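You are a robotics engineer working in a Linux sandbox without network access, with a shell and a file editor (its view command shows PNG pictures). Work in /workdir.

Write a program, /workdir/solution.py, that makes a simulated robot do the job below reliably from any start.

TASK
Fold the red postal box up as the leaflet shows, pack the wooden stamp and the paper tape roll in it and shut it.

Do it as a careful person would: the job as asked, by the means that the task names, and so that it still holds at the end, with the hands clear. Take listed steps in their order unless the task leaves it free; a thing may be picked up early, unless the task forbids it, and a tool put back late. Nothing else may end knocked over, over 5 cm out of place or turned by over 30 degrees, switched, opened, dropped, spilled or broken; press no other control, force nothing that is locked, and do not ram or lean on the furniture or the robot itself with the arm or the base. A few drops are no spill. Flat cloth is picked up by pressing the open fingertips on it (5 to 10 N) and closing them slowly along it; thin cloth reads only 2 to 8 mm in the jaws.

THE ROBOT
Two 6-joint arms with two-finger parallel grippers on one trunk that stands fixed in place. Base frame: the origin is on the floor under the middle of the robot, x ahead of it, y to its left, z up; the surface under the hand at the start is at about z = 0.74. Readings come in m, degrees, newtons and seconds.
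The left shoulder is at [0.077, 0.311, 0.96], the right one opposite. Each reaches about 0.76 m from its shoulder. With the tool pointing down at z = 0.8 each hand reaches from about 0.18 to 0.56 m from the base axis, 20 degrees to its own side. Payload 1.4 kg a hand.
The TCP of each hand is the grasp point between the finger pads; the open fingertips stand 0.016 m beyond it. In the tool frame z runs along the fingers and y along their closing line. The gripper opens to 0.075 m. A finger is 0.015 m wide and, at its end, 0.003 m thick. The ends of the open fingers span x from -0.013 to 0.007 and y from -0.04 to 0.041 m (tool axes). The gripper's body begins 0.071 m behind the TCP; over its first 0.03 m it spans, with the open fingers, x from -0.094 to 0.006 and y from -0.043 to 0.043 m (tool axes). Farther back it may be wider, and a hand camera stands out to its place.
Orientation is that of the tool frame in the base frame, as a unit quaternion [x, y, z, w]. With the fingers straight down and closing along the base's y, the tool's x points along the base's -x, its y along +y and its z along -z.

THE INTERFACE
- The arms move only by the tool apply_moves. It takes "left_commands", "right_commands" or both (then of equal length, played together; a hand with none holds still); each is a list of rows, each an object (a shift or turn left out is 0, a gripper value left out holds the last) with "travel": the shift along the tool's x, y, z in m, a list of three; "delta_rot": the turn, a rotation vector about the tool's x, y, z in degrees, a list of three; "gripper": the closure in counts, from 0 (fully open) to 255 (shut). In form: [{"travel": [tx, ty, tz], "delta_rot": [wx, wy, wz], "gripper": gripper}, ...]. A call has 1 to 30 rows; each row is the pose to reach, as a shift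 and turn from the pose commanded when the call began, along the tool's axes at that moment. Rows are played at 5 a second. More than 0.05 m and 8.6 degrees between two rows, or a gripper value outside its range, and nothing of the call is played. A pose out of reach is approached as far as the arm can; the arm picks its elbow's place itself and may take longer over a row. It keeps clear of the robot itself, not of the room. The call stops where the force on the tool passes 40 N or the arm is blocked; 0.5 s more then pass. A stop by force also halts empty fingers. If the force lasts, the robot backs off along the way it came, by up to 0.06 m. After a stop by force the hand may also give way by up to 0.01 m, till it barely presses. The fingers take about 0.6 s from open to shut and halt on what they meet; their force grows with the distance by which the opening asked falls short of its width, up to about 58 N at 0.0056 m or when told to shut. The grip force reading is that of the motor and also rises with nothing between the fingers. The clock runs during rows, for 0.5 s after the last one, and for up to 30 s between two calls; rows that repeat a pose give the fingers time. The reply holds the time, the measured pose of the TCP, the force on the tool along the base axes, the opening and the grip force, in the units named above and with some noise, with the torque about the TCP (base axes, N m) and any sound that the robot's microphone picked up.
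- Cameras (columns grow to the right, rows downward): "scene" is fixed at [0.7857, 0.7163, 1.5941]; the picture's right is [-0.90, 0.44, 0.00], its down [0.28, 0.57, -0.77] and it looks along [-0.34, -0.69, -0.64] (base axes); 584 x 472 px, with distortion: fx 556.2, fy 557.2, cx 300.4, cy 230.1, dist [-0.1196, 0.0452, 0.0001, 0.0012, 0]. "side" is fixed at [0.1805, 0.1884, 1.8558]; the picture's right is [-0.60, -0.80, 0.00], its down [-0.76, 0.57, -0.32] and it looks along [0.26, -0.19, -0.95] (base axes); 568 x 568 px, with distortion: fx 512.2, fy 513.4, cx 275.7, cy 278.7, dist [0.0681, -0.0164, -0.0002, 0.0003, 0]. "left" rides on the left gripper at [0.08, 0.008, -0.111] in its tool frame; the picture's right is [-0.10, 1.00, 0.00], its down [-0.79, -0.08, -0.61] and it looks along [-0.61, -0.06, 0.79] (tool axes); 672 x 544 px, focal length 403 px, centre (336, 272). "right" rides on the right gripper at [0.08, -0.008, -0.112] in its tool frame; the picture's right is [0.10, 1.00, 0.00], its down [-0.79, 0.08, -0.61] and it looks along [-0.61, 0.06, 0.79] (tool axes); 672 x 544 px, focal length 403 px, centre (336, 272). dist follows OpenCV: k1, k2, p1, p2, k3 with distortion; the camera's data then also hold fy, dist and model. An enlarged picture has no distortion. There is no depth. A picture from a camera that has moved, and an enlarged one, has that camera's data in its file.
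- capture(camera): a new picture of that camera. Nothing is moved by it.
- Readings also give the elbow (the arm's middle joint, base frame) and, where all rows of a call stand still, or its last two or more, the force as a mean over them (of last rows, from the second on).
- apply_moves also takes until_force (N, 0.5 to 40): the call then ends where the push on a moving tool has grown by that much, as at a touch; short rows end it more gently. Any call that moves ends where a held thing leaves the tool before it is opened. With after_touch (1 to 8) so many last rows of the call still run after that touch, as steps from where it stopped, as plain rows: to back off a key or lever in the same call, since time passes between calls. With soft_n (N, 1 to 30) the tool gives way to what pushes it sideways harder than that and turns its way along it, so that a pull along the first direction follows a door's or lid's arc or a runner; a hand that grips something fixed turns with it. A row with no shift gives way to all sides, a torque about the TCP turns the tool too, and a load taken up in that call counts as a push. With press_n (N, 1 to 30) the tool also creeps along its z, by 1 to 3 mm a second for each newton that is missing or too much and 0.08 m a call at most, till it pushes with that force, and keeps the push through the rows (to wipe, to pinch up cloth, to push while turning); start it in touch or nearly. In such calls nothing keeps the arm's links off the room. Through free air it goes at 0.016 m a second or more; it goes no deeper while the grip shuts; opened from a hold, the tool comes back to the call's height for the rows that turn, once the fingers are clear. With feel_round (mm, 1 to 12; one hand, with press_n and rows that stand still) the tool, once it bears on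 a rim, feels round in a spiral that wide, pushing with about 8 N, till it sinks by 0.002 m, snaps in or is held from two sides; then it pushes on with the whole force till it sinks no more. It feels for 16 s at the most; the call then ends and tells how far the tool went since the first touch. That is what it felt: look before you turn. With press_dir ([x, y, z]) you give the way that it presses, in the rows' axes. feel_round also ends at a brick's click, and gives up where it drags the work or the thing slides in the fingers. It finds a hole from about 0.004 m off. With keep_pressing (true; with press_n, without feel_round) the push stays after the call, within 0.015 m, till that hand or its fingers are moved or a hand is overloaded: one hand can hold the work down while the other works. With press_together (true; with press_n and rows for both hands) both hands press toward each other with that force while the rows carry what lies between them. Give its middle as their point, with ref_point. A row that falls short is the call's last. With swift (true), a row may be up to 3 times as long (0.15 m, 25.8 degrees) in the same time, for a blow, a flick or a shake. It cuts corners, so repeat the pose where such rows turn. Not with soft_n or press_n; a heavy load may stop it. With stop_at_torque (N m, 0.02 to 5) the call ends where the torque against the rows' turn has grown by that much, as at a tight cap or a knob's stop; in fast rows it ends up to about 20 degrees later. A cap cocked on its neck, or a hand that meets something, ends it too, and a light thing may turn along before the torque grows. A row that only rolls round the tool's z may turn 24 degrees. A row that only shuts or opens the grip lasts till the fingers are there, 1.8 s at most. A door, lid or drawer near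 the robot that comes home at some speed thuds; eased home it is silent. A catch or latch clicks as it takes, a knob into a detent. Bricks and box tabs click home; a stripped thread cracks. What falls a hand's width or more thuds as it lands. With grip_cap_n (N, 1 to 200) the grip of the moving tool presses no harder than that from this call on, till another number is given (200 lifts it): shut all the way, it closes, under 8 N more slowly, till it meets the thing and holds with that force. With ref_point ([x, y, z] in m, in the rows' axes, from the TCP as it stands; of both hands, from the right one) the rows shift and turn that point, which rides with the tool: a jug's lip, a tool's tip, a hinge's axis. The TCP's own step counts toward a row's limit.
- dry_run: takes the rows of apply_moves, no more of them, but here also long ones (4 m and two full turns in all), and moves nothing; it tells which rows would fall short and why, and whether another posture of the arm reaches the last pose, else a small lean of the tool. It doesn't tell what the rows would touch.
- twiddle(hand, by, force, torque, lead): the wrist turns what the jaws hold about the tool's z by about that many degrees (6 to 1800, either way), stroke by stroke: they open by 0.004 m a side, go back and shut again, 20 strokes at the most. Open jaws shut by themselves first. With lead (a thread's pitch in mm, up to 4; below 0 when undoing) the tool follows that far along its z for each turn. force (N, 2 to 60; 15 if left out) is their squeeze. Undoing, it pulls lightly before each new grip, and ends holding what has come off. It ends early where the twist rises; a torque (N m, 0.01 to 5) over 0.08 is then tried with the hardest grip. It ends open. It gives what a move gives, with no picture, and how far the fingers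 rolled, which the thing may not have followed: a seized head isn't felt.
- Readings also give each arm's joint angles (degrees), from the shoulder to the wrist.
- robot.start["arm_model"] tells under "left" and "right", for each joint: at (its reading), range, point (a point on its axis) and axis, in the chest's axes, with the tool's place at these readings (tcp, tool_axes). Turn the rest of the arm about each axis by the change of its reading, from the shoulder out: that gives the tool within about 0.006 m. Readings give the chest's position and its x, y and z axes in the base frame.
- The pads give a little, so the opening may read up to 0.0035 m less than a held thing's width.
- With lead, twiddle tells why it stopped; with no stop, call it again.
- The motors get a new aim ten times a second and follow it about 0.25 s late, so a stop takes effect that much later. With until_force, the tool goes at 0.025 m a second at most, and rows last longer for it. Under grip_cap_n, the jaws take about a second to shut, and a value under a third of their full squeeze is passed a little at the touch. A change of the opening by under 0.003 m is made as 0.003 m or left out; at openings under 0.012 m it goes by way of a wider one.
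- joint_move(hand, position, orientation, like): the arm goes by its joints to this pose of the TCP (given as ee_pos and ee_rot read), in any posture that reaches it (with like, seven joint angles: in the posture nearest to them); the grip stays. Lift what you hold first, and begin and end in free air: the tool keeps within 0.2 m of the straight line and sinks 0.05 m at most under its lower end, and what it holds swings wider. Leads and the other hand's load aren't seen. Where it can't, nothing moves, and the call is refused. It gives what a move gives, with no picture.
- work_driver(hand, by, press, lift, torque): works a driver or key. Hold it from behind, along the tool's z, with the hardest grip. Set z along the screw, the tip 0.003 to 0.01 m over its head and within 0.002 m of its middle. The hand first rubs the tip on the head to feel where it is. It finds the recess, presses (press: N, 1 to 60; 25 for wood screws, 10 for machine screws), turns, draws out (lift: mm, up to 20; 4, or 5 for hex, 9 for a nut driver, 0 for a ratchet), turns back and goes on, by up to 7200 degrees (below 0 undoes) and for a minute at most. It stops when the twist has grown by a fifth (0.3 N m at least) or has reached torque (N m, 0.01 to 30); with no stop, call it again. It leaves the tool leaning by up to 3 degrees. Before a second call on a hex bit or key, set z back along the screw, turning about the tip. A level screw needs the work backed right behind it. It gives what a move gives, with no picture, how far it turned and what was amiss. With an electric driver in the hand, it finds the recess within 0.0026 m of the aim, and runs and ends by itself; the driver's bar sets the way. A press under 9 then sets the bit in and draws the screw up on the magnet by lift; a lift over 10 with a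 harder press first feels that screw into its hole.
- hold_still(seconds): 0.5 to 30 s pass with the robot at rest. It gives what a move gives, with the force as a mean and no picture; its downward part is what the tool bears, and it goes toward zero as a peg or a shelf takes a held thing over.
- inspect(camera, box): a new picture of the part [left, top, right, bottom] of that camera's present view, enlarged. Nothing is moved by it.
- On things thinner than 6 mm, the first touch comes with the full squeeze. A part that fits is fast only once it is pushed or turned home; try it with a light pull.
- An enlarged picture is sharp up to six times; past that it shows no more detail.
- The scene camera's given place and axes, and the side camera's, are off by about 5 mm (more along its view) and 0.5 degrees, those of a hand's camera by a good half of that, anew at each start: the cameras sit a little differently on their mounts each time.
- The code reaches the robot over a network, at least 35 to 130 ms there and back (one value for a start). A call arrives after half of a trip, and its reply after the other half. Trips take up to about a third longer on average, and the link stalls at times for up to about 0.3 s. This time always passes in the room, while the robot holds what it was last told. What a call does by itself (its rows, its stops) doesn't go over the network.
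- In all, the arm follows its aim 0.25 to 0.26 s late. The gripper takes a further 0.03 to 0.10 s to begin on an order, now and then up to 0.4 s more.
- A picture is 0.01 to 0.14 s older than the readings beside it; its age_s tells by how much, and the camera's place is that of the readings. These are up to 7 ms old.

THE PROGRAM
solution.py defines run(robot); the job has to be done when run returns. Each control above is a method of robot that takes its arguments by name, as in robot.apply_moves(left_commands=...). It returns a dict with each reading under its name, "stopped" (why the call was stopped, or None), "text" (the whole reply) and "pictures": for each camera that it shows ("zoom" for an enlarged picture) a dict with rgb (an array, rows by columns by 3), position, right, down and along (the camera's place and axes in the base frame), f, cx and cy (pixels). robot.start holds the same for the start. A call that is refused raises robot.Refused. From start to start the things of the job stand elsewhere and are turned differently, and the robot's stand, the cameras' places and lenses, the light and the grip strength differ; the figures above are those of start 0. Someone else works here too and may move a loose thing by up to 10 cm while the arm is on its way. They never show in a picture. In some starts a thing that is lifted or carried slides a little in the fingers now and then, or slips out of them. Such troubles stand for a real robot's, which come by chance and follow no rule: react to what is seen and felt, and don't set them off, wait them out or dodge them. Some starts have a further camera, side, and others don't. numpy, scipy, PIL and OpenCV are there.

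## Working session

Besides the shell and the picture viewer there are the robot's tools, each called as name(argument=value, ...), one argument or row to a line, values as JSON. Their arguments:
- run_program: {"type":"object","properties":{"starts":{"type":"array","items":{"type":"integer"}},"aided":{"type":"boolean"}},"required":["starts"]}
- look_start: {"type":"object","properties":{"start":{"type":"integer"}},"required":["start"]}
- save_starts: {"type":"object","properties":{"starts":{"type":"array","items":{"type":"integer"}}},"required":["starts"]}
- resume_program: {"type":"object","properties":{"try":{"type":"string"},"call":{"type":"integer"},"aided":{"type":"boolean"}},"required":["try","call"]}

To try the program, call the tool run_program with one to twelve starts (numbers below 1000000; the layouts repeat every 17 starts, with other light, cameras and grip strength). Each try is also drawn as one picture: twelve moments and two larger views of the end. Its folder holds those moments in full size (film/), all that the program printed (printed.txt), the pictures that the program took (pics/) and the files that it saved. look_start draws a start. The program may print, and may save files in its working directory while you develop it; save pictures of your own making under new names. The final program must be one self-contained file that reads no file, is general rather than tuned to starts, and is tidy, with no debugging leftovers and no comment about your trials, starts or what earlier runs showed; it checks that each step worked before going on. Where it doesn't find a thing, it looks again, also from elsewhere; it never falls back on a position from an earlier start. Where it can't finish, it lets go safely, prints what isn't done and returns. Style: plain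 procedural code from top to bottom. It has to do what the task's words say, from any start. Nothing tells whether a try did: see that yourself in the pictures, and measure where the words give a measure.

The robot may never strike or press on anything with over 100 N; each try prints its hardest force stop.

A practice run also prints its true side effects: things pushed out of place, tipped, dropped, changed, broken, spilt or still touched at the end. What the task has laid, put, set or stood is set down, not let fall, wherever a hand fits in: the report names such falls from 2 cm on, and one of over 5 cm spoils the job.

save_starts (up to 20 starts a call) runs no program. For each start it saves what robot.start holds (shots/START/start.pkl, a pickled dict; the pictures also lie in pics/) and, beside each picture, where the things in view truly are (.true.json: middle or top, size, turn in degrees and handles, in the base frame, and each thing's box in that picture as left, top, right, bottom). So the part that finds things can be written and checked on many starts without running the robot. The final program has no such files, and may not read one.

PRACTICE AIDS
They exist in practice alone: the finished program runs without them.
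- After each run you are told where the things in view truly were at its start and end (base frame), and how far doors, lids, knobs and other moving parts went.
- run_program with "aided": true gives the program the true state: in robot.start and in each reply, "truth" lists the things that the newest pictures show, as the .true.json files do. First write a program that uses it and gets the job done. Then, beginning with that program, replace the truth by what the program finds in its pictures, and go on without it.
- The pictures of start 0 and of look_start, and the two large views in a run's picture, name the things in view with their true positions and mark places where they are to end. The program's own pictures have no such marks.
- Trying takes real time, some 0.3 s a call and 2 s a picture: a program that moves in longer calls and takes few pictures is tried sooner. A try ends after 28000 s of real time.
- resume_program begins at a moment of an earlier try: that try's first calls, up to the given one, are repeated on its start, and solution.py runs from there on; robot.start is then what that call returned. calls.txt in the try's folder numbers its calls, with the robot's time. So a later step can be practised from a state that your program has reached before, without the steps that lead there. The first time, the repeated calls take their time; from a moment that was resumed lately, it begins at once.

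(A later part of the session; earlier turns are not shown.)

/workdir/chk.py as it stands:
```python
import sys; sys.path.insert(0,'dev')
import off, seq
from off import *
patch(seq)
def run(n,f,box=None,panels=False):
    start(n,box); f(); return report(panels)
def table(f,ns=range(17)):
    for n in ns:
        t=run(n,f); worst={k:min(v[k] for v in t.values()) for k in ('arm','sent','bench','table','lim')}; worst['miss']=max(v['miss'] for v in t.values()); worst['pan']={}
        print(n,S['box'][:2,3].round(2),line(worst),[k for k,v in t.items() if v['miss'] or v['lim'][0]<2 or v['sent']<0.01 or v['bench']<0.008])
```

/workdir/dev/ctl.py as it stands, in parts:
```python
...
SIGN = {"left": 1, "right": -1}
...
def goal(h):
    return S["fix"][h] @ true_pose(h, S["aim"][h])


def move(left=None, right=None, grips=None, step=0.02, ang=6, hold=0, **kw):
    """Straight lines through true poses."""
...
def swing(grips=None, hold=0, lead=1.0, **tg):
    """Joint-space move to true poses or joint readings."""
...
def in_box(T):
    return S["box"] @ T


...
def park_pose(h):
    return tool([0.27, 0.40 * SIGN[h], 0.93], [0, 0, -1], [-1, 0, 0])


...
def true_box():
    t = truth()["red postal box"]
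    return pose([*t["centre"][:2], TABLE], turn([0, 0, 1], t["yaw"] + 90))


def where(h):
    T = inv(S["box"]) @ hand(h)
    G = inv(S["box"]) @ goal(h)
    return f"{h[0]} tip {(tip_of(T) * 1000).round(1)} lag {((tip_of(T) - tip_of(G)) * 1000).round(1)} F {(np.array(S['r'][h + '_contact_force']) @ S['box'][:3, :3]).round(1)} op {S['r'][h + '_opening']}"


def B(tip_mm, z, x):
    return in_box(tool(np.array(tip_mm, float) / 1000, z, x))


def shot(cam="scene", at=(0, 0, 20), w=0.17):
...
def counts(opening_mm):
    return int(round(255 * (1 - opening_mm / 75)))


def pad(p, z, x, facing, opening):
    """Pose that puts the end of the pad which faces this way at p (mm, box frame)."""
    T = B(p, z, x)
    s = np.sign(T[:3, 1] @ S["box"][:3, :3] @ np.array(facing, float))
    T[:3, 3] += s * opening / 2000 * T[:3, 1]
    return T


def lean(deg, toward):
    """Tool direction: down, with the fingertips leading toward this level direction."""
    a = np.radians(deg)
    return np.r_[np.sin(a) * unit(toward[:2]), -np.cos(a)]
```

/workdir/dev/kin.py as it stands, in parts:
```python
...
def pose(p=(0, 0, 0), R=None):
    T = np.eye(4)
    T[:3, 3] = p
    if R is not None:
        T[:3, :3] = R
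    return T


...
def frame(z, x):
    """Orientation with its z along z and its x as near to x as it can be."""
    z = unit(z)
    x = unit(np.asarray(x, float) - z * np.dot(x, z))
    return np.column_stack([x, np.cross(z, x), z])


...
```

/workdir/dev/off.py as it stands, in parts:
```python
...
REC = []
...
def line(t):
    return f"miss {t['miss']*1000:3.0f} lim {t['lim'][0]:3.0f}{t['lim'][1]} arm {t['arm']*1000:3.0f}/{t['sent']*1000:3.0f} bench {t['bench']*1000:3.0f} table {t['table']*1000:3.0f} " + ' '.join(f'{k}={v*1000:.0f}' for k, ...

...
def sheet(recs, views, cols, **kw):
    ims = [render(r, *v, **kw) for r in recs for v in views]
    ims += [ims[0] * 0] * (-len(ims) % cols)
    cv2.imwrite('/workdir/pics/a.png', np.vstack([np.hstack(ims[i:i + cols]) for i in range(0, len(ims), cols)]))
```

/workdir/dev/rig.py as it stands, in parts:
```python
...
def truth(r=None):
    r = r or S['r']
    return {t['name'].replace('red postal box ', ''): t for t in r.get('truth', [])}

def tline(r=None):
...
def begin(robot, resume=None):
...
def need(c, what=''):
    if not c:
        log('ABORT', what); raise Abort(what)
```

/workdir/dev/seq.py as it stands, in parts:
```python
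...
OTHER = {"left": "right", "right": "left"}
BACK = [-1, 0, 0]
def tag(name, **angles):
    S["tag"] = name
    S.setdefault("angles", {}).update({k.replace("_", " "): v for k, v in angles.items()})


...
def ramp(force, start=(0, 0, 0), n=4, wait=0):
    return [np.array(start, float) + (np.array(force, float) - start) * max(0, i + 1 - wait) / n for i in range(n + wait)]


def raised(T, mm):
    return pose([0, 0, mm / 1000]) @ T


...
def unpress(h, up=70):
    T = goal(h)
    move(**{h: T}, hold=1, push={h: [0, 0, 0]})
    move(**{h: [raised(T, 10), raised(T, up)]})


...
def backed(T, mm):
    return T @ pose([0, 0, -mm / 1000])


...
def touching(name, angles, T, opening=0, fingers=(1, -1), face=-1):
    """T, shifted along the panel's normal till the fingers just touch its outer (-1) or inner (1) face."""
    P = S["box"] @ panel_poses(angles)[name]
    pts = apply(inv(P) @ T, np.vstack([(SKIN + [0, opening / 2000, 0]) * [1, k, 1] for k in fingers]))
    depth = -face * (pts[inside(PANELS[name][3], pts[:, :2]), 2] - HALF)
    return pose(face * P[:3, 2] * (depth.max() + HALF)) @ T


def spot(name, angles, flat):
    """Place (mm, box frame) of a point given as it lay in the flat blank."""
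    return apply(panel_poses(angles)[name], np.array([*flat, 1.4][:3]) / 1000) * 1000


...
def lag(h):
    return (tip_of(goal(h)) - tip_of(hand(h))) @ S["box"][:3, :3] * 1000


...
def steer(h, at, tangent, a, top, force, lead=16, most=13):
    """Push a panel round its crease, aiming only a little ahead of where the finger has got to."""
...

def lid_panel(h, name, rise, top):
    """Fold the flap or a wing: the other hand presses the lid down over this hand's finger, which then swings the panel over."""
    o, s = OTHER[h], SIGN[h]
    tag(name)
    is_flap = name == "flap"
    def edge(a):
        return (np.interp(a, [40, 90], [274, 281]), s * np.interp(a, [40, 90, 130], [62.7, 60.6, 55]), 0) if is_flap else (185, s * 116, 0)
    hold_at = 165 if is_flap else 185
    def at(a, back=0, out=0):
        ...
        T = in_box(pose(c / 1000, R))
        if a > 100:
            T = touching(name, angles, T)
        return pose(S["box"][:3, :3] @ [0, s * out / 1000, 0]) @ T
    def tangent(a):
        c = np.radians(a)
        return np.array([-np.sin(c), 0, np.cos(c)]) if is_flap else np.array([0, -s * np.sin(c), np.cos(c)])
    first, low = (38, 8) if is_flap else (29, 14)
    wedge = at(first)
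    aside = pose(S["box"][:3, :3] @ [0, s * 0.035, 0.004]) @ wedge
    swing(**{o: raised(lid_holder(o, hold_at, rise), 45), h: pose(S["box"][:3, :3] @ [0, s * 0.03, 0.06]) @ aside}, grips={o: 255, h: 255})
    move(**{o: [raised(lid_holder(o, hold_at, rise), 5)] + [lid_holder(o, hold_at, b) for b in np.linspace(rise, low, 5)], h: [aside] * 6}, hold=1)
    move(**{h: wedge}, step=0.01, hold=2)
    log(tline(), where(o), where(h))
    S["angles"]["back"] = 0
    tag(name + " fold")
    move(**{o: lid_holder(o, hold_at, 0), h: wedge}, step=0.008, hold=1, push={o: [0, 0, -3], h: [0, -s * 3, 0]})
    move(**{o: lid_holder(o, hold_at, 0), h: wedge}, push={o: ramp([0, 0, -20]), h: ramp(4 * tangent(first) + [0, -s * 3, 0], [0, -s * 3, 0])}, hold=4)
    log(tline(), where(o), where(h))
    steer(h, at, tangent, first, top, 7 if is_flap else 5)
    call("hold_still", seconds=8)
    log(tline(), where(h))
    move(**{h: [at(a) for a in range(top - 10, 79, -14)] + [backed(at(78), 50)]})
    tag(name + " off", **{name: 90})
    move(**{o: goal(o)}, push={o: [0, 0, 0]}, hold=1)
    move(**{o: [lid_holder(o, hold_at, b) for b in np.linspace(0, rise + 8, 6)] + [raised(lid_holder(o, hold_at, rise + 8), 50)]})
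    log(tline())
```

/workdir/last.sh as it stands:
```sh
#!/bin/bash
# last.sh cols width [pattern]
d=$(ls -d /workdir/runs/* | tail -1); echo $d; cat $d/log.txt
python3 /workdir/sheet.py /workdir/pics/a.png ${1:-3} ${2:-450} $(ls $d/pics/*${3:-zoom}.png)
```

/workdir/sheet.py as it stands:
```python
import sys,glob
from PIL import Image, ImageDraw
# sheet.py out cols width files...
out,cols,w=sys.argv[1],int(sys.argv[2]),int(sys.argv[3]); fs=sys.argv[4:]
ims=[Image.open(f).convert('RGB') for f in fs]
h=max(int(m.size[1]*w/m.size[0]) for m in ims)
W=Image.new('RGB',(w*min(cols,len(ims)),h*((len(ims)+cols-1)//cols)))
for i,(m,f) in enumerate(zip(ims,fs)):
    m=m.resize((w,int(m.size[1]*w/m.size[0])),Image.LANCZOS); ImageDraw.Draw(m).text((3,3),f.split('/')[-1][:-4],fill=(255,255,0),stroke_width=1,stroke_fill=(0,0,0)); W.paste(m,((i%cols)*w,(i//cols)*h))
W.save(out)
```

resume_program(
  try="034_start0",
  call=148,
  aided=true,
)

```text
start 0: the program ran to its end; ended at 365 s after 19 calls; force stops 0; side effects: none; picture: runs/037_start0/film.png
truly, at the start (base frame, m): red postal box middle [0.389, -0.012, 0.741], turned -97.0 degrees; wooden stamp middle [0.374, 0.184, 0.749], turned -5.0 degrees; red postal box inside top [0.391, -0.012, 0.743], turned -97.0 degrees; paper tape roll middle [0.388, -0.258, 0.749], turned 84.0 degrees; red postal box right side middle [0.375, -0.117, 0.741], turned to -0.0 degrees (shut 90.0, open 0.0); red postal box right front ear middle [0.281, -0.104, 0.741], turned to -0.0 degrees (shut 90.0, open 0.0); red postal box right back ear middle [0.467, -0.128, 0.741], turned to 0.0 degrees (shut 90.0, open 0.0); red postal box front wall middle [0.296, 0.0, 0.741], turned to -0.0 degrees (shut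 90.0, open 0.0); red postal box wall top middle [0.269, 0.003, 0.741], turned to -0.0 degrees (shut 90.0, open 0.0); red postal box back wall middle [0.481, -0.024, 0.741], turned to -0.0 degrees (shut 90.0, open 0.0); red postal box right lid wing middle [0.559, -0.13, 0.741], turned to 0.0 degrees (shut 90.0, open 0.0); red postal box inner wall middle [0.242, 0.007, 0.741], turned to 0.0 degrees (shut 90.0, open 0.0); red postal box lid middle [0.569, -0.035, 0.741], turned to 0.0 degrees (shut 90.0, open 0.0); red postal box left side middle [0.402, 0.093, 0.741], turned to -0.0 degrees (shut 90.0, open 0.0); red postal box left front ear middle [0.308, 0.105, 0.741], turned to -0.0 degrees (shut 90.0, open 0.0); red postal box left back ear middle [0.494, 0.081, 0.741], turned to 0.0 degrees (shut 90.0, open 0.0)
truly, at the end (base frame, m): red postal box middle [0.32, 0.007, 0.741], turned -91.0 degrees; wooden stamp middle [0.374, 0.184, 0.749], turned -5.0 degrees; red postal box inside top [0.321, 0.007, 0.743], turned -91.0 degrees; paper tape roll middle [0.388, -0.258, 0.749], turned 84.0 degrees; red postal box left side middle [0.321, 0.088, 0.766], turned to 89.1 degrees (shut 90.0, open 0.0); red postal box right side middle [0.319, -0.075, 0.766], turned to 89.1 degrees (shut 90.0, open 0.0); red postal box left back ear middle [0.389, 0.061, 0.766], turned to 84.0 degrees (shut 90.0, open 0.0); red postal box left lid wing middle [0.494, 0.099, 0.791], turned to 0.3 degrees (shut 90.0, open 0.0); red postal box right lid wing middle [0.491, -0.091, 0.791], turned to 0.3 degrees (shut 90.0, open 0.0); red postal box right back ear middle [0.388, -0.049, 0.766], turned to 82.5 degrees (shut 90.0, open 0.0); red postal box wall top middle [0.254, 0.007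, 0.79], turned to 87.6 degrees (shut 90.0, open 0.0); red postal box inner wall middle [0.258, 0.007, 0.766], turned to 91.5 degrees (shut 90.0, open 0.0); red postal box front wall middle [0.25, 0.008, 0.766], turned to 89.4 degrees (shut 90.0, open 0.0)
truly, parts that move: red postal box right side turns from 90 (shut) to 0 (open) degrees: -0 at the start, -0 to 89.1 on the way, 89.1 at the end; red postal box right front ear turns from 90 (shut) to 0 (open) degrees: -0 at the start, -0 to -0 on the way, -0 at the end; red postal box right back ear turns from 90 (shut) to 0 (open) degrees: 0 at the start, 0 to 82.7 on the way, 82.5 at the end; red postal box front wall turns from 90 (shut) to 0 (open) degrees: -0 at the start, -0 to 89.4 on the way, 89.4 at the end; red postal box wall top turns from 90 (shut) to 0 (open) degrees: -0 at the start, -0 to 87.6 on the way, 87.6 at the end; red postal box back wall turns from 90 (shut) to 0 (open) degrees: -0 at the start, -0 to 28.4 on the way, 25.9 at the end; red postal box right lid wing turns from 90 (shut) to 0 (open) degrees: 0 at the start, 0 to 0.3 on the way, 0.3 at the end; red postal box inner wall turns from 90 (shut) to 0 (open) degrees: 0 at the start, 0 to 91.5 on the way, 91.5 at the end
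```

```bash
cd /workdir; ./last.sh 2 500
```

```text
/workdir/runs/037_start0
[151] box=0.328,0.006,-1,t19 backwall=27 l tip [163.6  22.4  15.9] lag [-0.3  0.4  0.5] F [-2.5  1.3  1.2] op 0.0 r tip [282.1 -52.7   3. ] lag [ 1.1 -2.6  3.1] F [-4.   0.1  2.2] op 0.0
[153] box=0.331,0.002,1,t27 lidflap=32 l tip [158.7  26.1  -2.2] lag [-6.3  4.1 -4.2] F [-0.2 -0.3 18.6] op 0.0 r tip [281.  -44.4   3.7] lag [0.  5.7 3.8] F [-1.8 -2.1 -0.1] op 0.0
[154] 56.5 box=0.330,0.003,1,t26 lidflap=43 r tip [275.5 -47.   10.2] lag [-0.6  3.4  1.7] F [ 3.6  0.7 -3.6] op 0.0 6.637 [-0.1 -0.4 -0.1]
[155] 82 box=0.330,0.004,1,t26 lidflap=74 r tip [260.4 -50.   19.4] lag [-6.9  0.7  2.2] F [11.2  0.1 -3.4] op 0.0 4.843 [-0.1 -0.5 -0.3]
[156] 110.5 box=0.329,0.005,0,t26 lidflap=107 r tip [242.8 -54.6  19.1] lag [-7.4 -1.9 -6.4] F [ 7.6  2.2 -0.9] op 0.0 2.554 [-0.2 -0.3  0.1]
[157] 122.5 box=0.328,0.006,-1,t26 lidflap=110 r tip [239.3 -56.9  18.2] lag [ 3.6 -4.5 -7.6] F [ 5.2  1.2 -1.9] op 0.0 2.289 [-0.8  0.3  1. ]
[158] 122.5  r tip [238.2 -56.9  21.1] lag [ 7.8 -4.6 -2.2] F [ 6.3 -0.2 -0.5] op 0.0 3.641 [-1.2  0.8  1.6]
[159] 137.5 lidflap=122 r tip [231.7 -55.   22.8] lag [ 1.3 -2.7 -0.5] F [ 7.4  0.1 -0.6] op 0.0 3.775 [-1.3  1.2  1.7]
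[160] 145 lidflap=134 r tip [227.6 -52.2  21.2] lag [3.7 0.5 2.7] F [ 6.  -1.2 -0.3] op 0.0 4.862 [-1.4  1.1  1.8]
[161] 169 lidflap=167 r tip [210.6 -49.5  11.8] lag [-10.2   3.3  -3.6] F [4.  0.3 0.5] op 0.0 3.484 [-0.3  0.7  1.6]
[162] lidflap=169 r tip [208.2 -49.2  11.2] lag [-12.6   3.6  -4.2] F [3.5 0.1 0.3] op 0.0
[165] box=0.320,0.007,-1,t0 lidflap=100
[167] 
[167] ABORT 
```

```bash
cd /workdir
cat > solution.py <<'E'
import sys; sys.path.insert(0,'/workdir/dev')
from seq import *
def run(robot):
    begin(robot,(37,166))
    S['box']=true_box()
    try:
        for h,n,top in (('right','right wing',150),('left','left wing',150)):
            lid_panel(h,n,26,top)
            swing(left=park_pose('left'),right=park_pose('right'))
            shot(w=0.22,at=(80,0,40)); log(tline())
            need(truth()['red postal box']['tilt']<3)
            S['box']=true_box()
    except Abort: pass
E
```

```text
(no output)
```

resume_program(
  try="037_start0",
  call=166,
  aided=true,
)

```text
start 0: the program ran to its end; ended at 446 s after 46 calls; force stops 0; side effects: none; picture: runs/038_start0/film.png
truly, at the start (base frame, m): red postal box middle [0.389, -0.012, 0.741], turned -97.0 degrees; wooden stamp middle [0.374, 0.184, 0.749], turned -5.0 degrees; red postal box inside top [0.391, -0.012, 0.743], turned -97.0 degrees; paper tape roll middle [0.388, -0.258, 0.749], turned 84.0 degrees; red postal box right side middle [0.375, -0.117, 0.741], turned to -0.0 degrees (shut 90.0, open 0.0); red postal box right front ear middle [0.281, -0.104, 0.741], turned to -0.0 degrees (shut 90.0, open 0.0); red postal box right back ear middle [0.467, -0.128, 0.741], turned to 0.0 degrees (shut 90.0, open 0.0); red postal box front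 wall middle [0.296, 0.0, 0.741], turned to -0.0 degrees (shut 90.0, open 0.0); red postal box wall top middle [0.269, 0.003, 0.741], turned to -0.0 degrees (shut 90.0, open 0.0); red postal box back wall middle [0.481, -0.024, 0.741], turned to -0.0 degrees (shut 90.0, open 0.0); red postal box right lid wing middle [0.559, -0.13, 0.741], turned to 0.0 degrees (shut 90.0, open 0.0); red postal box inner wall middle [0.242, 0.007, 0.741], turned to 0.0 degrees (shut 90.0, open 0.0); red postal box lid middle [0.569, -0.035, 0.741], turned to 0.0 degrees (shut 90.0, open 0.0); red postal box left side middle [0.402, 0.093, 0.741], turned to -0.0 degrees (shut 90.0, open 0.0); red postal box left front ear middle [0.308, 0.105, 0.741], turned to -0.0 degrees (shut 90.0, open 0.0); red postal box left back ear middle [0.494, 0.081, 0.741], turned to 0.0 degrees (shut 90.0, open 0.0)
truly, at the end (base frame, m): red postal box middle [0.311, 0.005, 0.741], turned -90.0 degrees; wooden stamp middle [0.374, 0.184, 0.749], turned -5.0 degrees; red postal box inside top [0.313, 0.005, 0.743], turned -90.0 degrees; paper tape roll middle [0.388, -0.258, 0.749], turned 84.0 degrees; red postal box left side middle [0.311, 0.087, 0.766], turned to 89.1 degrees (shut 90.0, open 0.0); red postal box right side middle [0.311, -0.076, 0.766], turned to 89.1 degrees (shut 90.0, open 0.0); red postal box left back ear middle [0.38, 0.06, 0.766], turned to 83.9 degrees (shut 90.0, open 0.0); red postal box left lid wing middle [0.478, 0.087, 0.805], turned to 75.7 degrees (shut 90.0, open 0.0); red postal box right back ear middle [0.38, -0.05, 0.766], turned to 82.4 degrees (shut 90.0, open 0.0); red postal box right lid wing middle [0.478, -0.075, 0.805], turned to 79.1 degrees (shut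 90.0, open 0.0); red postal box wall top middle [0.245, 0.005, 0.79], turned to 87.5 degrees (shut 90.0, open 0.0); red postal box inner wall middle [0.249, 0.005, 0.766], turned to 91.6 degrees (shut 90.0, open 0.0); red postal box front wall middle [0.242, 0.005, 0.766], turned to 89.4 degrees (shut 90.0, open 0.0)
truly, parts that move: red postal box right side turns from 90 (shut) to 0 (open) degrees: -0 at the start, -0 to 89.1 on the way, 89.1 at the end; red postal box right front ear turns from 90 (shut) to 0 (open) degrees: -0 at the start, -0 to -0 on the way, -0 at the end; red postal box right back ear turns from 90 (shut) to 0 (open) degrees: 0 at the start, 0 to 82.7 on the way, 82.4 at the end; red postal box front wall turns from 90 (shut) to 0 (open) degrees: -0 at the start, -0 to 89.4 on the way, 89.4 at the end; red postal box wall top turns from 90 (shut) to 0 (open) degrees: -0 at the start, -0 to 87.6 on the way, 87.5 at the end; red postal box back wall turns from 90 (shut) to 0 (open) degrees: -0 at the start, -0 to 28.4 on the way, 24.7 at the end; red postal box right lid wing turns from 90 (shut) to 0 (open) degrees: 0 at the start, 0 to 134.4 on the way, 79.1 at the end; red postal box inner wall turns from 90 (shut) to 0 (open) degrees: 0 at the start, 0 to 91.6 on the way, 91.6 at the end
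```

```bash
cd /workdir; ./last.sh 2 500
```

```text
/workdir/runs/038_start0
[169] box=0.321,0.009,-1,t12 l tip [179.8  22.1  29.4] lag [-1.4  0.1 -0.6] F [-2.6  1.3  1. ] op 0.0 r tip [ 198.6 -100.     2.1] lag [2.2 0.4 4.1] F [-2.3 -0.9  1.9] op 0.0
[171] box=0.322,0.012,0,t25 Rlidwing=31 Llidwing=2 backwall=25 l tip [173.7  26.2  -2.4] lag [-11.3   4.2  -4.4] F [-2.3  1.9 20.6] op 0.0 r tip [197.7 -91.5   3.7] lag [1.3 8.9 5.7] F [-1.2 -3.9 -2.6] op 0.0
[172] 50.5 Rlidwing=36 r tip [197.5 -91.6   7.8] lag [1.9 5.4 0.4] F [ 0.7 -2.  -6.2] op 0.0 3.903 [-0.2 -0.2  0.3]
[173] 70 Rlidwing=55 r tip [195.7 -85.3  16.9] lag [ 1.1  3.1 -0.6] F [-2.5 -2.9 -3.5] op 0.0 3.227 [-0.4 -0.3  0.5]
[174] 80.5 Rlidwing=67 r tip [194.3 -79.3  20. ] lag [ 0.5 -1.5 -3.9] F [-4.7 -3.8 -2.1] op 0.0 3.772 [-0.4 -0.4  0.9]
[175] 89.5 Rlidwing=74 r tip [194.  -75.1  22.2] lag [ 0.5 -3.4 -3.5] F [-4.2 -4.1  0.3] op 0.0 4.638 [-0.5 -0.4  1.3]
[176] 89.5  r tip [194.4 -75.1  23.7] lag [ 1.2 -2.  -4.5] F [ 1.7 -3.4 -2.9] op 0.0 5.148 [-0.6 -0.4  1.9]
[177] 91  r tip [194.3 -74.7  24. ] lag [ 1.1 -1.6 -4.2] F [ 0.7 -4.3 -3.7] op 0.0 5.519 [-0.7 -0.4  2.4]
[178] 95.5 Rlidwing=79 r tip [193.2 -72.4  25.2] lag [-0.  -0.1 -3.2] F [ 5.2 -3.2 -2.7] op 0.0 5.473 [-0.7 -0.3  2.8]
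[179] 98.5 Rlidwing=84 r tip [192.8 -70.1  25.2] lag [-0.3 -0.4 -3.8] F [ 1.5 -4.8 -2. ] op 0.0 5.427 [-0.7 -0.3  3.2]
[180] 100 Rlidwing=86 r tip [192.2 -69.3  25.4] lag [-0.9 -1.4 -3.8] F [ 3.2 -4.5 -2.1] op 0.0 5.604 [-0.6 -0.2  3.7]
[181] 116.5 Rlidwing=93 r tip [191.6 -66.6  26.6] lag [-1.4  0.4 -2.7] F [-2.3 -5.4 -1.6] op 0.0 5.223 [-0.4 -0.1  3.9]
[182] 130 Rlidwing=110 r tip [190.6 -59.3  26.4] lag [-2.2 -2.3 -0.9] F [ 0.6 -5.   2.6] op 0.0 5.504 [-0.2  0.1  4. ]
[183] 142 Rlidwing=127 r tip [190.8 -51.3  24.3] lag [-1.9 -1.9  1.4] F [-3.7 -5.2  1.8] op 0.0 6.069 [0.1 0.2 4. ]
[184] 146.5 Rlidwing=133 r tip [191.  -49.4  21.9] lag [-1.7 -1.9  0.8] F [-6.5 -5.3  2.5] op 0.0 6.503 [0.3 0.3 4. ]
[185]  r tip [190.9 -48.6  22. ] lag [-1.7 -1.2  0.9] F [-4.2 -3.7  1.3] op 0.0
[188] box=0.315,0.013,0,t0 Rlidwing=79 lidflap=98
[190] 
[193] box=0.316,0.013,0,t11 r tip [180.9 -22.8  30.3] lag [-0.3 -0.8  0.4] F [-2.5 -0.9  1. ] op 0.0 l tip [198.3 103.3   0.9] lag [1.9 2.9 2.9] F [-0.4  1.5  3.7] op 0.0
[195] box=0.318,0.006,0,t25 Llidwing=24 r tip [174.2 -29.3  -2. ] lag [-10.8  -7.3  -4. ] F [-0.6 -1.2 21. ] op 0.0 l tip [195.7  91.8   2.1] lag [-0.8 -8.6  4.1] F [-2.3  4.4 -1.8] op 0.0
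[196] 49 Llidwing=29 l tip [196.   91.5   6.6] lag [ 0.4 -5.5 -0.8] F [ 1.   0.7 -5.8] op 0.0 4.104 [-0.   0.3  0.4]
[197] 64 Llidwing=44 l tip [195.4  87.5  13.4] lag [ 0.7 -1.7 -3.5] F [-0.3  2.2 -4.4] op 0.0 4.116 [-0.1  0.5  0.8]
[198] 79 Llidwing=58 l tip [195.   80.1  19.8] lag [ 0.9 -1.1 -2.5] F [-0.2  3.7 -2.4] op 0.0 3.974 [-0.2  0.6  1.1]
[199] 95.5 Llidwing=73 l tip [193.9  71.8  23.6] lag [ 0.4 -0.7 -1.9] F [-4.5  4.1 -1.7] op 0.0 3.763 [-0.3  0.6  1.3]
[200] 97  l tip [193.9  71.4  25.8] lag [ 0.8  1.7 -3.2] F [-2.5  5.4 -3.7] op 0.0 4.088 [-0.4  0.5  1.7]
[201] 98.5 Llidwing=76 l tip [193.6  70.3  26.6] lag [ 0.5  1.5 -2.5] F [-3.3  4.6 -2.6] op 0.0 4.375 [-0.4  0.5  2.1]
[202] 113.5 Llidwing=81 l tip [193.7  68.5  29.5] lag [0.6 0.6 0.2] F [ 4.2  3.5 -2. ] op 0.0 4.531 [-0.5  0.5  2.1]
[203] 124 Llidwing=92 l tip [192.7  62.8  27.1] lag [-0.2  4.  -1. ] F [-1.6  4.7  1.1] op 0.0 5.22 [-0.5  0.3  2.4]
[204] 131.5 Llidwing=101 l tip [191.9  58.8  24. ] lag [-0.8  6.1 -1.1] F [-3.2  6.   3.9] op 0.0 6.178 [-0.4 -0.1  2.8]
[205] 142 Llidwing=116 l tip [192.2  53.2  22. ] lag [-0.5  4.5 -0.2] F [-3.   5.6  2.8] op 0.0 6.821 [-0.3 -0.5  3.1]
[206] 149.5 Llidwing=126 l tip [192.3  49.7  19.8] lag [-0.4  2.3 -1.3] F [-6.4  5.3  3.3] op 0.0 6.824 [-0.3 -0.7  3.2]
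[207] Llidwing=129 l tip [192.   48.6  19.3] lag [-0.7  1.2 -1.8] F [-3.4  5.3  1.4] op 0.0
[210] box=0.311,0.005,0,t0 Llidwing=76
[212] 
```

View /workdir/pics/a.png

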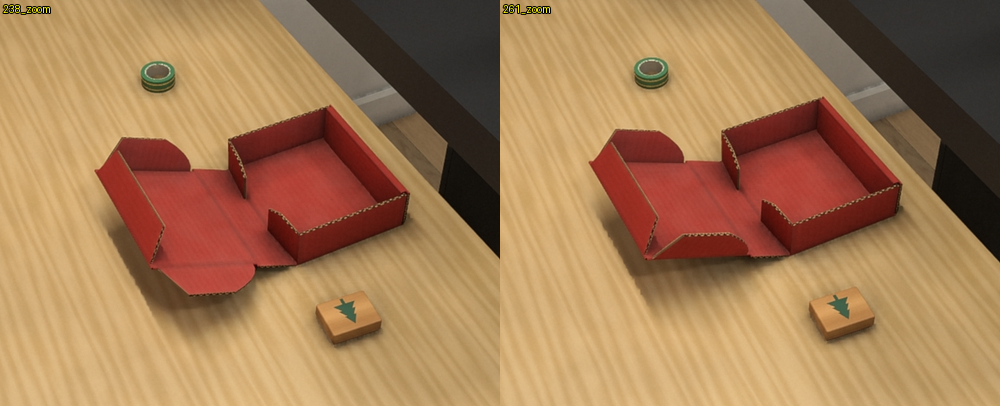

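```bash
cd /workdir; python3 - <<'E'
s=open('dev/seq.py').read()
s=s.replace("def lid_panel(h, name, rise, top):","def lid_panel(h, name, rise, top, rest=0):")
s=s.replace("""    wedge = at(first)
    aside = pose(S["box"][:3, :3] @ [0, s * 0.035, 0.004]) @ wedge
""","""    first = max(first, rest - 18)
    wedge = at(first)
    aside = pose(S["box"][:3, :3] @ [0, s * 0.035, 0.004]) @ wedge
""")
s=s.replace("""    steer(h, at, tangent, first, top, 7 if is_flap else 5)
""","""    S["box"] = S["box"] @ pose([0, -lag(o)[1] / 1000, 0])
    steer(h, at, tangent, first, top, 7 if is_flap else 5.5)
""")
s+='''

def shut(rise, h="left"):
    o, s = OTHER[h], SIGN[h]
    tag("shut up")
    H = B((-65, -s * 68, 50), lean(40, [0.1, s]), BACK)
    def creases(a):
        lid = np.interp(a, [25, 100, 180], [0, 10, 90])
        return dict(back=a - lid, lid=lid)
    def at(a):
        R = frame(lean(np.interp(a, [60, 130, 180], [50, 35, 25]), [np.interp(a, [25, 70], [0.2, 0]), -s]), BACK)
        deep = np.interp(a, [25, 60, 100, 150], [32, 26, 20, 8])
        c = spot("lid", creases(a), (np.interp(a, [100, 150], [245, 236]), s * np.interp(a, [60, 150], [40, 15]), 0)) - R @ [6.5, 0, 16 - deep]
        T = in_box(pose(c / 1000, R))
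        return touching("lid", creases(a), T) if a > 95 else T
    def tangent(a):
        c = np.radians(a)
        return np.array([-np.sin(c), 0, np.cos(c)])
    start = pose(S["box"][:3, :3] @ [0.012, 0, 0]) @ at(rise)
    swing(**{o: raised(H, 50), h: raised(start, 70)}, grips={o: 255, h: 255})
    move(**{o: raised(H, 6), h: start}, hold=1)
    move(**{o: H}, hold=4, push={o: ramp([6, 0, -20])})
    log(tline(), where(o), where(h))
    for a0, a1 in ((rise, 60), (60, 100), (100, 125), (125, 145), (145, 158)):
        A = np.linspace(a0, a1, 9)[1:]
        tag(f"shut {a1}", **creases(a1))
        move(**{h: [at(a) for a in A]}, push={h: [2 * tangent(a) + [-1, 0, 0] for a in A]}, hold=1)
        log(a1, tline(), where(h), where(o))
    S["shut"] = at, tangent
'''
s=s.replace('''    S["shut"] = at, tangent
''','''    shot(w=0.16, at=(0, 0, 60))
    unpress(o, 30)
    move(**{o: backed(goal(o), 60)})
    log(tline(), where(h))
    for a0, a1 in ((158, 168), (168, 181)):
        A = np.linspace(a0, a1, 9)[1:]
        tag(f"shut {a1}", **creases(a1))
        move(**{h: [at(a) for a in A]}, push={h: [3 * tangent(a) + [-1, 0, 0] for a in A]}, hold=1)
        log(a1, tline(), where(h))
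    move(**{h: at(181)}, push={h: ramp([-2, 0, -10])}, hold=10)
    log(tline(), where(h))
    unpress(h)
    log(tline())
''')
open('dev/seq.py','w').write(s)
E
cat > e8.py <<'E'
from chk import *
def f():
    S['angles']={'left side':89,'right side':89,'left front ear':89,'right front ear':89,'front':90,'top':90,'inner':90,'left back ear':85,'right back ear':85,'flap':95,'left wing':87,'right wing':87,'back':25}
    seq.shut(25)
for X in (.34,.31):
    print(X)
    for k,t in run(0,f,box=(X,0,0),panels=X<.33).items(): print(k,t['rows'],line(t))
sheet([r for r in REC if r['last'] and r['tag'] in('shut 60','shut 145')][:2],[(-100,15),(170,40)],2,size=420,span=0.55,centre=(40,0,110))
E
python3 e8.py
```

```text
0.34
shut up 30 miss  19 lim -15l3 arm 203/203 bench  -0 table  64 
shut 60 10 miss 330 lim -15l3 arm 199/215 bench  -0 table -155 
shut 100 24 miss 343 lim -15l3 arm 146/179 bench  -0 table -157 
shut 125 26 miss 343 lim -15l3 arm 112/145 bench  -0 table -157 
shut 145 24 miss 334 lim -15l3 arm  88/121 bench  -0 table -156 
shut 158 30 miss 316 lim -15l3 arm  75/ 77 bench  -0 table -155 
shut 168 22 miss 299 lim -15l3 arm 145/153 bench   4 table -155 
shut 181 52 miss 284 lim -15l3 arm 142/142 bench  -2 table -157 
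0.31
shut up 28 miss   0 lim  10r3 arm 206/206 bench -18 table  71 r:front=-1 r:top=-1 r:inner=-1 r:right front ear=2
shut 60 12 miss   0 lim  10r3 arm 180/181 bench -18 table  77 l:lid=0 l:flap=1 l:left wing=3 r:front=-1 r:top=-1 r:inner=-1 r:right front ear=2
shut 100 10 miss   0 lim  10r3 arm 111/140 bench -18 table  82 r:front=-1 r:top=-1 r:inner=-1 r:right front ear=2 l:lid=-0 l:flap=4
shut 125 10 miss   0 lim  10r3 arm 101/133 bench -18 table  82 r:front=-1 r:top=-1 r:inner=-1 r:right front ear=2 l:lid=-0
shut 145 10 miss   0 lim  10r3 arm  99/127 bench -18 table  82 r:front=-1 r:top=-1 r:inner=-1 r:right front ear=2 r:right wing=1 l:lid=-0
shut 158 22 miss   0 lim  10r3 arm  80/ 84 bench -18 table  82 l:lid=-0 r:front=-1 r:top=-1 r:inner=-1 r:lid=-0 r:flap=3 r:right front ear=2 r:right wing=-1
shut 168 10 miss   0 lim  16r3 arm 122/125 bench  62 table 126 l:lid=0
shut 181 32 miss   0 lim  16r3 arm 113/113 bench  29 table 102 l:lid=0
```

View /workdir/pics/a.png

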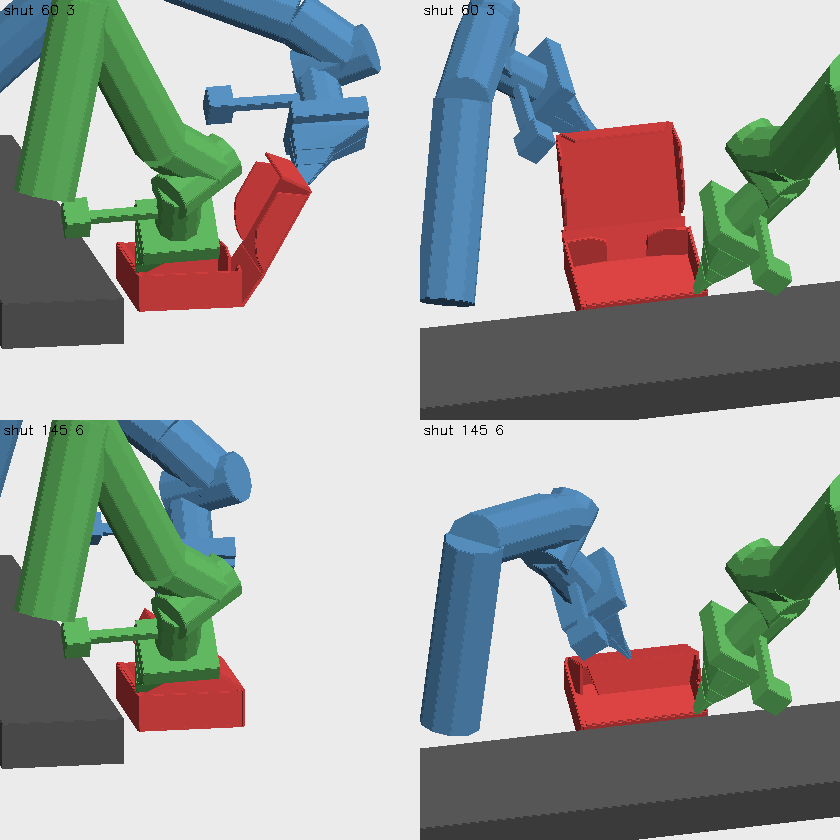

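```bash
cd /workdir; python3 - <<'E'
s=open('dev/seq.py').read()
s=s.replace("H = B((-65, -s * 68, 50), lean(40, [0.1, s]), BACK)","H = B((-65, -s * 62, 50), lean(26, [0.6, s]), [-0.3, s, 0])")
s=s.replace("s * np.interp(a, [60, 150], [40, 15])","s * np.interp(a, [25, 70, 150], [45, 25, 25])")
open('dev/seq.py','w').write(s)
E
sed -i 's/for X in (.34,.31)/for X in (.31,)/' e8.py; python3 e8.py
cat > solution.py <<'E'
import sys; sys.path.insert(0,'/workdir/dev')
from seq import *
def run(robot):
    begin(robot,(38,211))
    S['box']=true_box()
    try:
        for h,n,top in (('right','right wing',160),('left','left wing',160)):
            lid_panel(h,n,25,top,77)
            swing(left=park_pose('left'),right=park_pose('right')); log(tline())
            need(truth()['red postal box']['tilt']<3)
            S['box']=true_box()
        shut(25)
        swing(left=park_pose('left'),right=park_pose('right')); log(tline())
        shot(w=0.16,at=(0,0,60)); log(tline())
    except Abort: pass
E
```

```text
0.31
shut up 34 miss   0 lim   1r3 arm 231/231 bench   4 table  71 r:front=1 r:top=-1 r:inner=-1 r:right front ear=1
shut 60 12 miss   0 lim   1r3 arm 198/212 bench   4 table  77 l:lid=0 l:flap=1 r:front=1 r:top=-1 r:inner=-1 r:right front ear=1
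shut 100 10 miss   0 lim   1r3 arm 128/138 bench   4 table  79 r:front=1 r:top=-1 r:inner=-1 r:right front ear=1 l:lid=-0 l:flap=4
shut 125 10 miss   0 lim   1r3 arm 100/119 bench   4 table  79 r:front=1 r:top=-1 r:inner=-1 r:right front ear=1 l:lid=-0
shut 145 10 miss   0 lim   1r3 arm  84/100 bench   4 table  79 r:front=1 r:top=-1 r:inner=-1 r:right front ear=1 l:lid=-0
shut 158 22 miss   0 lim   1r3 arm  72/ 76 bench   4 table  79 l:lid=-0 r:front=1 r:top=-1 r:inner=-1 r:flap=3 r:right front ear=1
shut 168 10 miss   0 lim   9r3 arm 108/109 bench  62 table 126 l:lid=0
shut 181 32 miss   0 lim   9r3 arm  95/ 95 bench  30 table 102 l:lid=0
```

```bash
cd /workdir; sed -i 's/lean(26, \[0.6, s\]), \[-0.3, s, 0\])/lean(24, [0.25, s]), [-0.15, s, 0])/' dev/seq.py; python3 e8.py | head -7
```

```text
0.31
shut up 34 miss   0 lim  -0r6 arm 227/227 bench  23 table  71 r:front=1 r:top=-1 r:inner=-1 r:right front ear=1
shut 60 10 miss   0 lim  -0r6 arm 170/188 bench  23 table  79 l:lid=0 l:flap=1 r:front=1 r:top=-1 r:inner=-1 r:right front ear=1
shut 100 10 miss   0 lim  -0r6 arm 110/118 bench  23 table  79 r:front=1 r:top=-1 r:inner=-1 r:right front ear=1 l:lid=-0 l:flap=4
shut 125 10 miss   0 lim  -0r6 arm  96/ 81 bench  23 table  79 r:front=1 r:top=-1 r:inner=-1 r:right front ear=1 l:lid=-0
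shut 145 10 miss   0 lim  -0r6 arm  66/ 72 bench  23 table  79 r:front=1 r:top=-1 r:inner=-1 r:right front ear=1 l:lid=-0
shut 158 18 miss   0 lim  -0r6 arm  57/ 56 bench  23 table  79 r:front=1 r:top=-1 r:inner=-1 r:flap=3 r:right front ear=1 l:lid=-0
```

resume_program(
  try="038_start0",
  call=211,
  aided=true,
)

```text
start 0: the program ran to its end; ended at 553 s after 47 calls; force stops 0; side effects: none; picture: runs/039_start0/film.png
truly, at the start (base frame, m): red postal box middle [0.389, -0.012, 0.741], turned -97.0 degrees; wooden stamp middle [0.374, 0.184, 0.749], turned -5.0 degrees; red postal box inside top [0.391, -0.012, 0.743], turned -97.0 degrees; paper tape roll middle [0.388, -0.258, 0.749], turned 84.0 degrees; red postal box right side middle [0.375, -0.117, 0.741], turned to -0.0 degrees (shut 90.0, open 0.0); red postal box right front ear middle [0.281, -0.104, 0.741], turned to -0.0 degrees (shut 90.0, open 0.0); red postal box right back ear middle [0.467, -0.128, 0.741], turned to 0.0 degrees (shut 90.0, open 0.0); red postal box front wall middle [0.296, 0.0, 0.741], turned to -0.0 degrees (shut 90.0, open 0.0); red postal box wall top middle [0.269, 0.003, 0.741], turned to -0.0 degrees (shut 90.0, open 0.0); red postal box back wall middle [0.481, -0.024, 0.741], turned to -0.0 degrees (shut 90.0, open 0.0); red postal box right lid wing middle [0.559, -0.13, 0.741], turned to 0.0 degrees (shut 90.0, open 0.0); red postal box inner wall middle [0.242, 0.007, 0.741], turned to 0.0 degrees (shut 90.0, open 0.0); red postal box lid middle [0.569, -0.035, 0.741], turned to 0.0 degrees (shut 90.0, open 0.0); red postal box left side middle [0.402, 0.093, 0.741], turned to -0.0 degrees (shut 90.0, open 0.0); red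 postal box left front ear middle [0.308, 0.105, 0.741], turned to -0.0 degrees (shut 90.0, open 0.0); red postal box left back ear middle [0.494, 0.081, 0.741], turned to 0.0 degrees (shut 90.0, open 0.0)
truly, at the end (base frame, m): red postal box middle [0.286, 0.005, 0.741], turned -86.0 degrees; wooden stamp middle [0.374, 0.184, 0.749], turned -5.0 degrees; red postal box inside top [0.287, 0.006, 0.743], turned -86.0 degrees; paper tape roll middle [0.388, -0.258, 0.749], turned 84.0 degrees; red postal box left lid wing middle [0.36, 0.086, 0.844], turned to 95.8 degrees (shut 90.0, open 0.0); red postal box right lid wing middle [0.37, -0.064, 0.844], turned to 96.4 degrees (shut 90.0, open 0.0); red postal box left side middle [0.281, 0.087, 0.766], turned to 89.5 degrees (shut 90.0, open 0.0); red postal box right side middle [0.291, -0.076, 0.766], turned to 89.5 degrees (shut 90.0, open 0.0); red postal box left back ear middle [0.349, 0.064, 0.766], turned to 86.4 degrees (shut 90.0, open 0.0); red postal box lid flap middle [0.36, 0.01, 0.904], turned to 90.3 degrees (shut 90.0, open 0.0); red postal box right back ear middle [0.356, -0.045, 0.766], turned to 86.4 degrees (shut 90.0, open 0.0); red postal box lid middle [0.383, 0.012, 0.842], turned to 44.0 degrees (shut 90.0, open 0.0); red postal box wall top middle [0.22, 0.001, 0.789], turned to 92.9 degrees (shut 90.0, open 0.0); red postal box inner wall middle [0.224, 0.002, 0.765], turned to 86.2 degrees (shut 90.0, open 0.0); red postal box front wall middle [0.216, 0.001, 0.766], turned to 89.4 degrees (shut 90.0, open 0.0); red postal box back wall middle [0.37, 0.011, 0.76], turned to 49.0 degrees (shut 90.0, open 0.0)
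truly, parts that move: red postal box right side turns from 90 (shut) to 0 (open) degrees: -0 at the start, -0 to 89.5 on the way, 89.5 at the end; red postal box right front ear turns from 90 (shut) to 0 (open) degrees: -0 at the start, -0 to -0 on the way, -0 at the end; red postal box right back ear turns from 90 (shut) to 0 (open) degrees: 0 at the start, 0 to 90 on the way, 86.4 at the end; red postal box front wall turns from 90 (shut) to 0 (open) degrees: -0 at the start, -0 to 90.6 on the way, 89.4 at the end; red postal box wall top turns from 90 (shut) to 0 (open) degrees: -0 at the start, -0 to 92.9 on the way, 92.9 at the end; red postal box back wall turns from 90 (shut) to 0 (open) degrees: -0 at the start, -0 to 90.5 on the way, 49 at the end; red postal box right lid wing turns from 90 (shut) to 0 (open) degrees: 0 at the start, 0 to 162.5 on the way, 96.4 at the end; red postal box inner wall turns from 90 (shut) to 0 (open) degrees: 0 at the start, 0 to 91.7 on the way, 86.2 at the end
```

```bash
cd /workdir; ./last.sh 2 500 | grep -v '^\[[0-9]*\] [0-9.]* .* [0-9.]* \[.*\]$'
```

```text
/workdir/runs/039_start0
[214] box=0.312,0.005,0,t9 l tip [181.1  21.3  32.1] lag [-0.2 -0.7  2.1] F [-1.7  0.9  1.2] op 0.0 r tip [194.3 -92.4  14.9] lag [-0.6 -0.4  0.6] F [-3.3 -1.3  1.4] op 0.0
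[216] box=0.317,0.006,0,t25 Rlidwing=98 l tip [172.6  28.   -2.4] lag [-12.4   6.   -4.4] F [-2.2  1.9 20.9] op 0.0 r tip [195.5 -73.3  23.4] lag [ 0.6 18.8  9. ] F [-1.2 -2.8 -0.6] op 0.0
[221]  r tip [193.7 -50.7  11.9] lag [ 1.2 -6.7 -5.4] F [-1.6 -2.8  2.8] op 0.0
[224] box=0.311,0.006,0,t0 Rlidwing=97
[225] 
[228] box=0.312,0.006,0,t11 r tip [179.1 -22.2  29.6] lag [-2.1 -0.2 -0.3] F [-2.  -1.2  1.1] op 0.0 l tip [196.6  92.   15.1] lag [ 1.7 -0.1  0.8] F [-1.5  0.6  0.3] op 0.0
[230] box=0.317,0.006,0,t25 Llidwing=93 r tip [172.9 -30.9  -2.2] lag [-12.1  -8.9  -4.2] F [-2.  -1.3 23.5] op 0.0 l tip [195.6  71.5  23.4] lag [  0.7 -20.5   9.1] F [ 0.   1.1 -0.8] op 0.0
[235]  l tip [193.6  50.6  11.1] lag [ 1.   7.4 -5.3] F [-0.8  1.6  3.3] op 0.0
[238] box=0.310,0.006,0,t0 Llidwing=96
[239] 
[239] MISS right 0.007027 [ 35.  -5. 147.  18.  70. 118.]
[240] MISS 0.007658 {'left': array([15., 66., 56., 29., 47., 28.]), 'right': array([ 35.,   5., 152.,   4.,  70., 118.])}
[241] MISS 0.007744 {'right': array([ 35.,   6., 152.,   2.,  70., 118.])}
[242]  r tip [-67.4 -71.2  45.1] lag [-0.8 -8.9 -4.6] F [-5.8 -4.4 25.7] op 0.0 l tip [252.8  21.2  55.9] lag [ 0.4 -0.5  1.4] F [ 0.6 -0.4  1.8] op 0.0
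[243] 60 box=0.311,0.006,0,t0 lid=6 walltop=90 innerwall=89 Rbackear=87 backwall=57 Lbackear=87 l tip [157.2   7.4 136.5] lag [-11.8  -2.3   2.2] F [ 5.6 -0.5  0.4] op 0.0 r tip [-67.2 -71.1  45.1] lag [-0.6 -8.8 -4.6] F [-5.3 -4.2 25. ] op 0.0
[244] 100 box=0.311,0.007,0,t0 lid=12 Rbackear=90 Lbackear=90 backwall=90 l tip [ 45.8  11.9 158.1] lag [-11.9   0.1  -2.9] F [ 4.4 -0.7 -0.3] op 0.0 r tip [-66.9 -71.1  45.1] lag [-0.3 -8.8 -4.6] F [-5.9 -2.9 23.8] op 0.0
[245] 125 lid=38 l tip [ -0.   20.7 139.6] lag [-12.    3.9  -4.4] F [ 4.  -0.2  0.5] op 0.0 r tip [-67.  -71.   45.2] lag [-0.4 -8.7 -4.5] F [-5.2 -2.1 22.8] op 0.0
[246] 145 lid=56 l tip [-27.7  23.1 115.5] lag [-10.2   3.   -1.8] F [ 1.6 -0.1 -0.2] op 0.0 r tip [-66.9 -70.9  45.2] lag [-0.3 -8.6 -4.5] F [-5.  -2.7 23.1] op 0.0
[247] 158 lid=71 l tip [-43.2  25.8  87.9] lag [-11.9   4.7  -7.2] F [ 0.4 -0.3  1.1] op 0.0 r tip [-66.6 -70.9  45.2] lag [-0.  -8.6 -4.5] F [-5.3 -3.5 22.2] op 0.0
[251] box=0.311,0.008,1,t0 l tip [-43.5  25.9  87.6] lag [-12.2   4.8  -7.5] F [-0.6 -0.4  1.4] op 0.0
[252] 168 box=0.307,0.004,1,t0 lidflap=90 lid=77 backwall=86 l tip [-44.   21.7  82.9] lag [-5.4  0.4  6.9] F [ 2.2  3.7 10.6] op 0.0
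[253] 181 box=0.306,-0.008,1,t0 walltop=92 l tip [-44.8  10.4  81.1] lag [ -0.6 -11.2  31.3] F [ 1.8  9.3 23.8] op 0.0
[254] innerwall=88 l tip [-48.5  12.2  77.3] lag [-4.3 -9.4 27.5] F [ 2.9  6.  25.6] op 0.0
[256] box=0.286,0.003,3,t0 lid=61 backwall=81
[257] box=0.286,0.005,4,t0 Lbackear=86 Rbackear=86 lid=44 backwall=49
[258] 
```

View /workdir/pics/a.png

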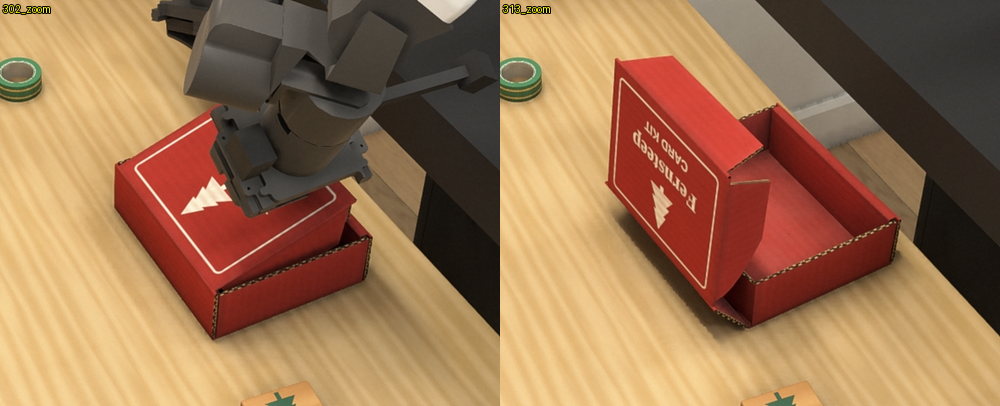

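```bash
cd /workdir; python3 - <<'E'
s=open('dev/seq.py').read()
s=s.replace("H = B((-65, -s * 62, 50), lean(24, [0.25, s]), [-0.15, s, 0])","H = pad((-64.5, -s * 42, 51), lean(28, [1, 0]), [0, -s, 0], [1, 0, 0], 6)")
s=s.replace("""raised(start, 70)}, grips={o: 255, h: 255})""","""raised(start, 70)}, grips={o: counts(6), h: 255})""")
s=s.replace("(125, 145), (145, 158)):","(125, 145), (145, 158), (158, 170)):")
s=s.replace("for a0, a1 in ((158, 168), (168, 181)):","for a0, a1 in ((170, 181),):")
s=s.replace("[45, 25, 25])","[45, 25, 32])")
s=s.replace('''    S["box"] = S["box"] @ pose([0, -lag(o)[1] / 1000, 0])
''','')
open('dev/seq.py','w').write(s)
E
python3 e8.py
cat > solution.py <<'E'
import sys; sys.path.insert(0,'/workdir/dev')
from seq import *
def run(robot):
    begin(robot,(39,239))
    S['box']=true_box()
    try:
        shut(25)
        swing(left=park_pose('left'),right=park_pose('right')); log(tline())
        shot(w=0.16,at=(0,0,60)); log(tline())
    except Abort: pass
E
```

```text
0.31
shut up 28 miss   0 lim  22l4 arm 112/112 bench  -5 table  71 r:front=2 r:top=-1 r:inner=2 r:right front ear=3
shut 60 12 miss   0 lim  34r3 arm 120/136 bench  -5 table  77 l:lid=0 l:flap=1 r:front=2 r:top=-1 r:inner=2 r:right front ear=3
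shut 100 10 miss   0 lim  34r3 arm  45/ 53 bench  -5 table 101 r:front=2 r:top=-1 r:inner=2 r:right front ear=3 l:lid=-0 l:flap=4
shut 125 10 miss   0 lim  34r3 arm   2/ 26 bench  -5 table 101 r:front=2 r:top=-1 r:inner=2 r:right front ear=3 l:lid=-0
shut 145 10 miss   0 lim  34r3 arm -28/  4 bench  -5 table 101 r:front=2 r:top=-1 r:inner=2 r:right front ear=3 l:lid=-0
shut 158 10 miss   0 lim  34r3 arm -33/-17 bench  -5 table 101 l:lid=-0 r:front=2 r:top=-1 r:inner=2 r:flap=-1 r:right front ear=3
shut 170 18 miss   0 lim  33l3 arm -30/-28 bench  -5 table 101 r:front=2 r:top=-1 r:inner=2 r:flap=-1 r:right front ear=3 l:lid=-0
shut 181 32 miss   0 lim  31l3 arm   7/  7 bench  30 table 102 l:lid=0
```

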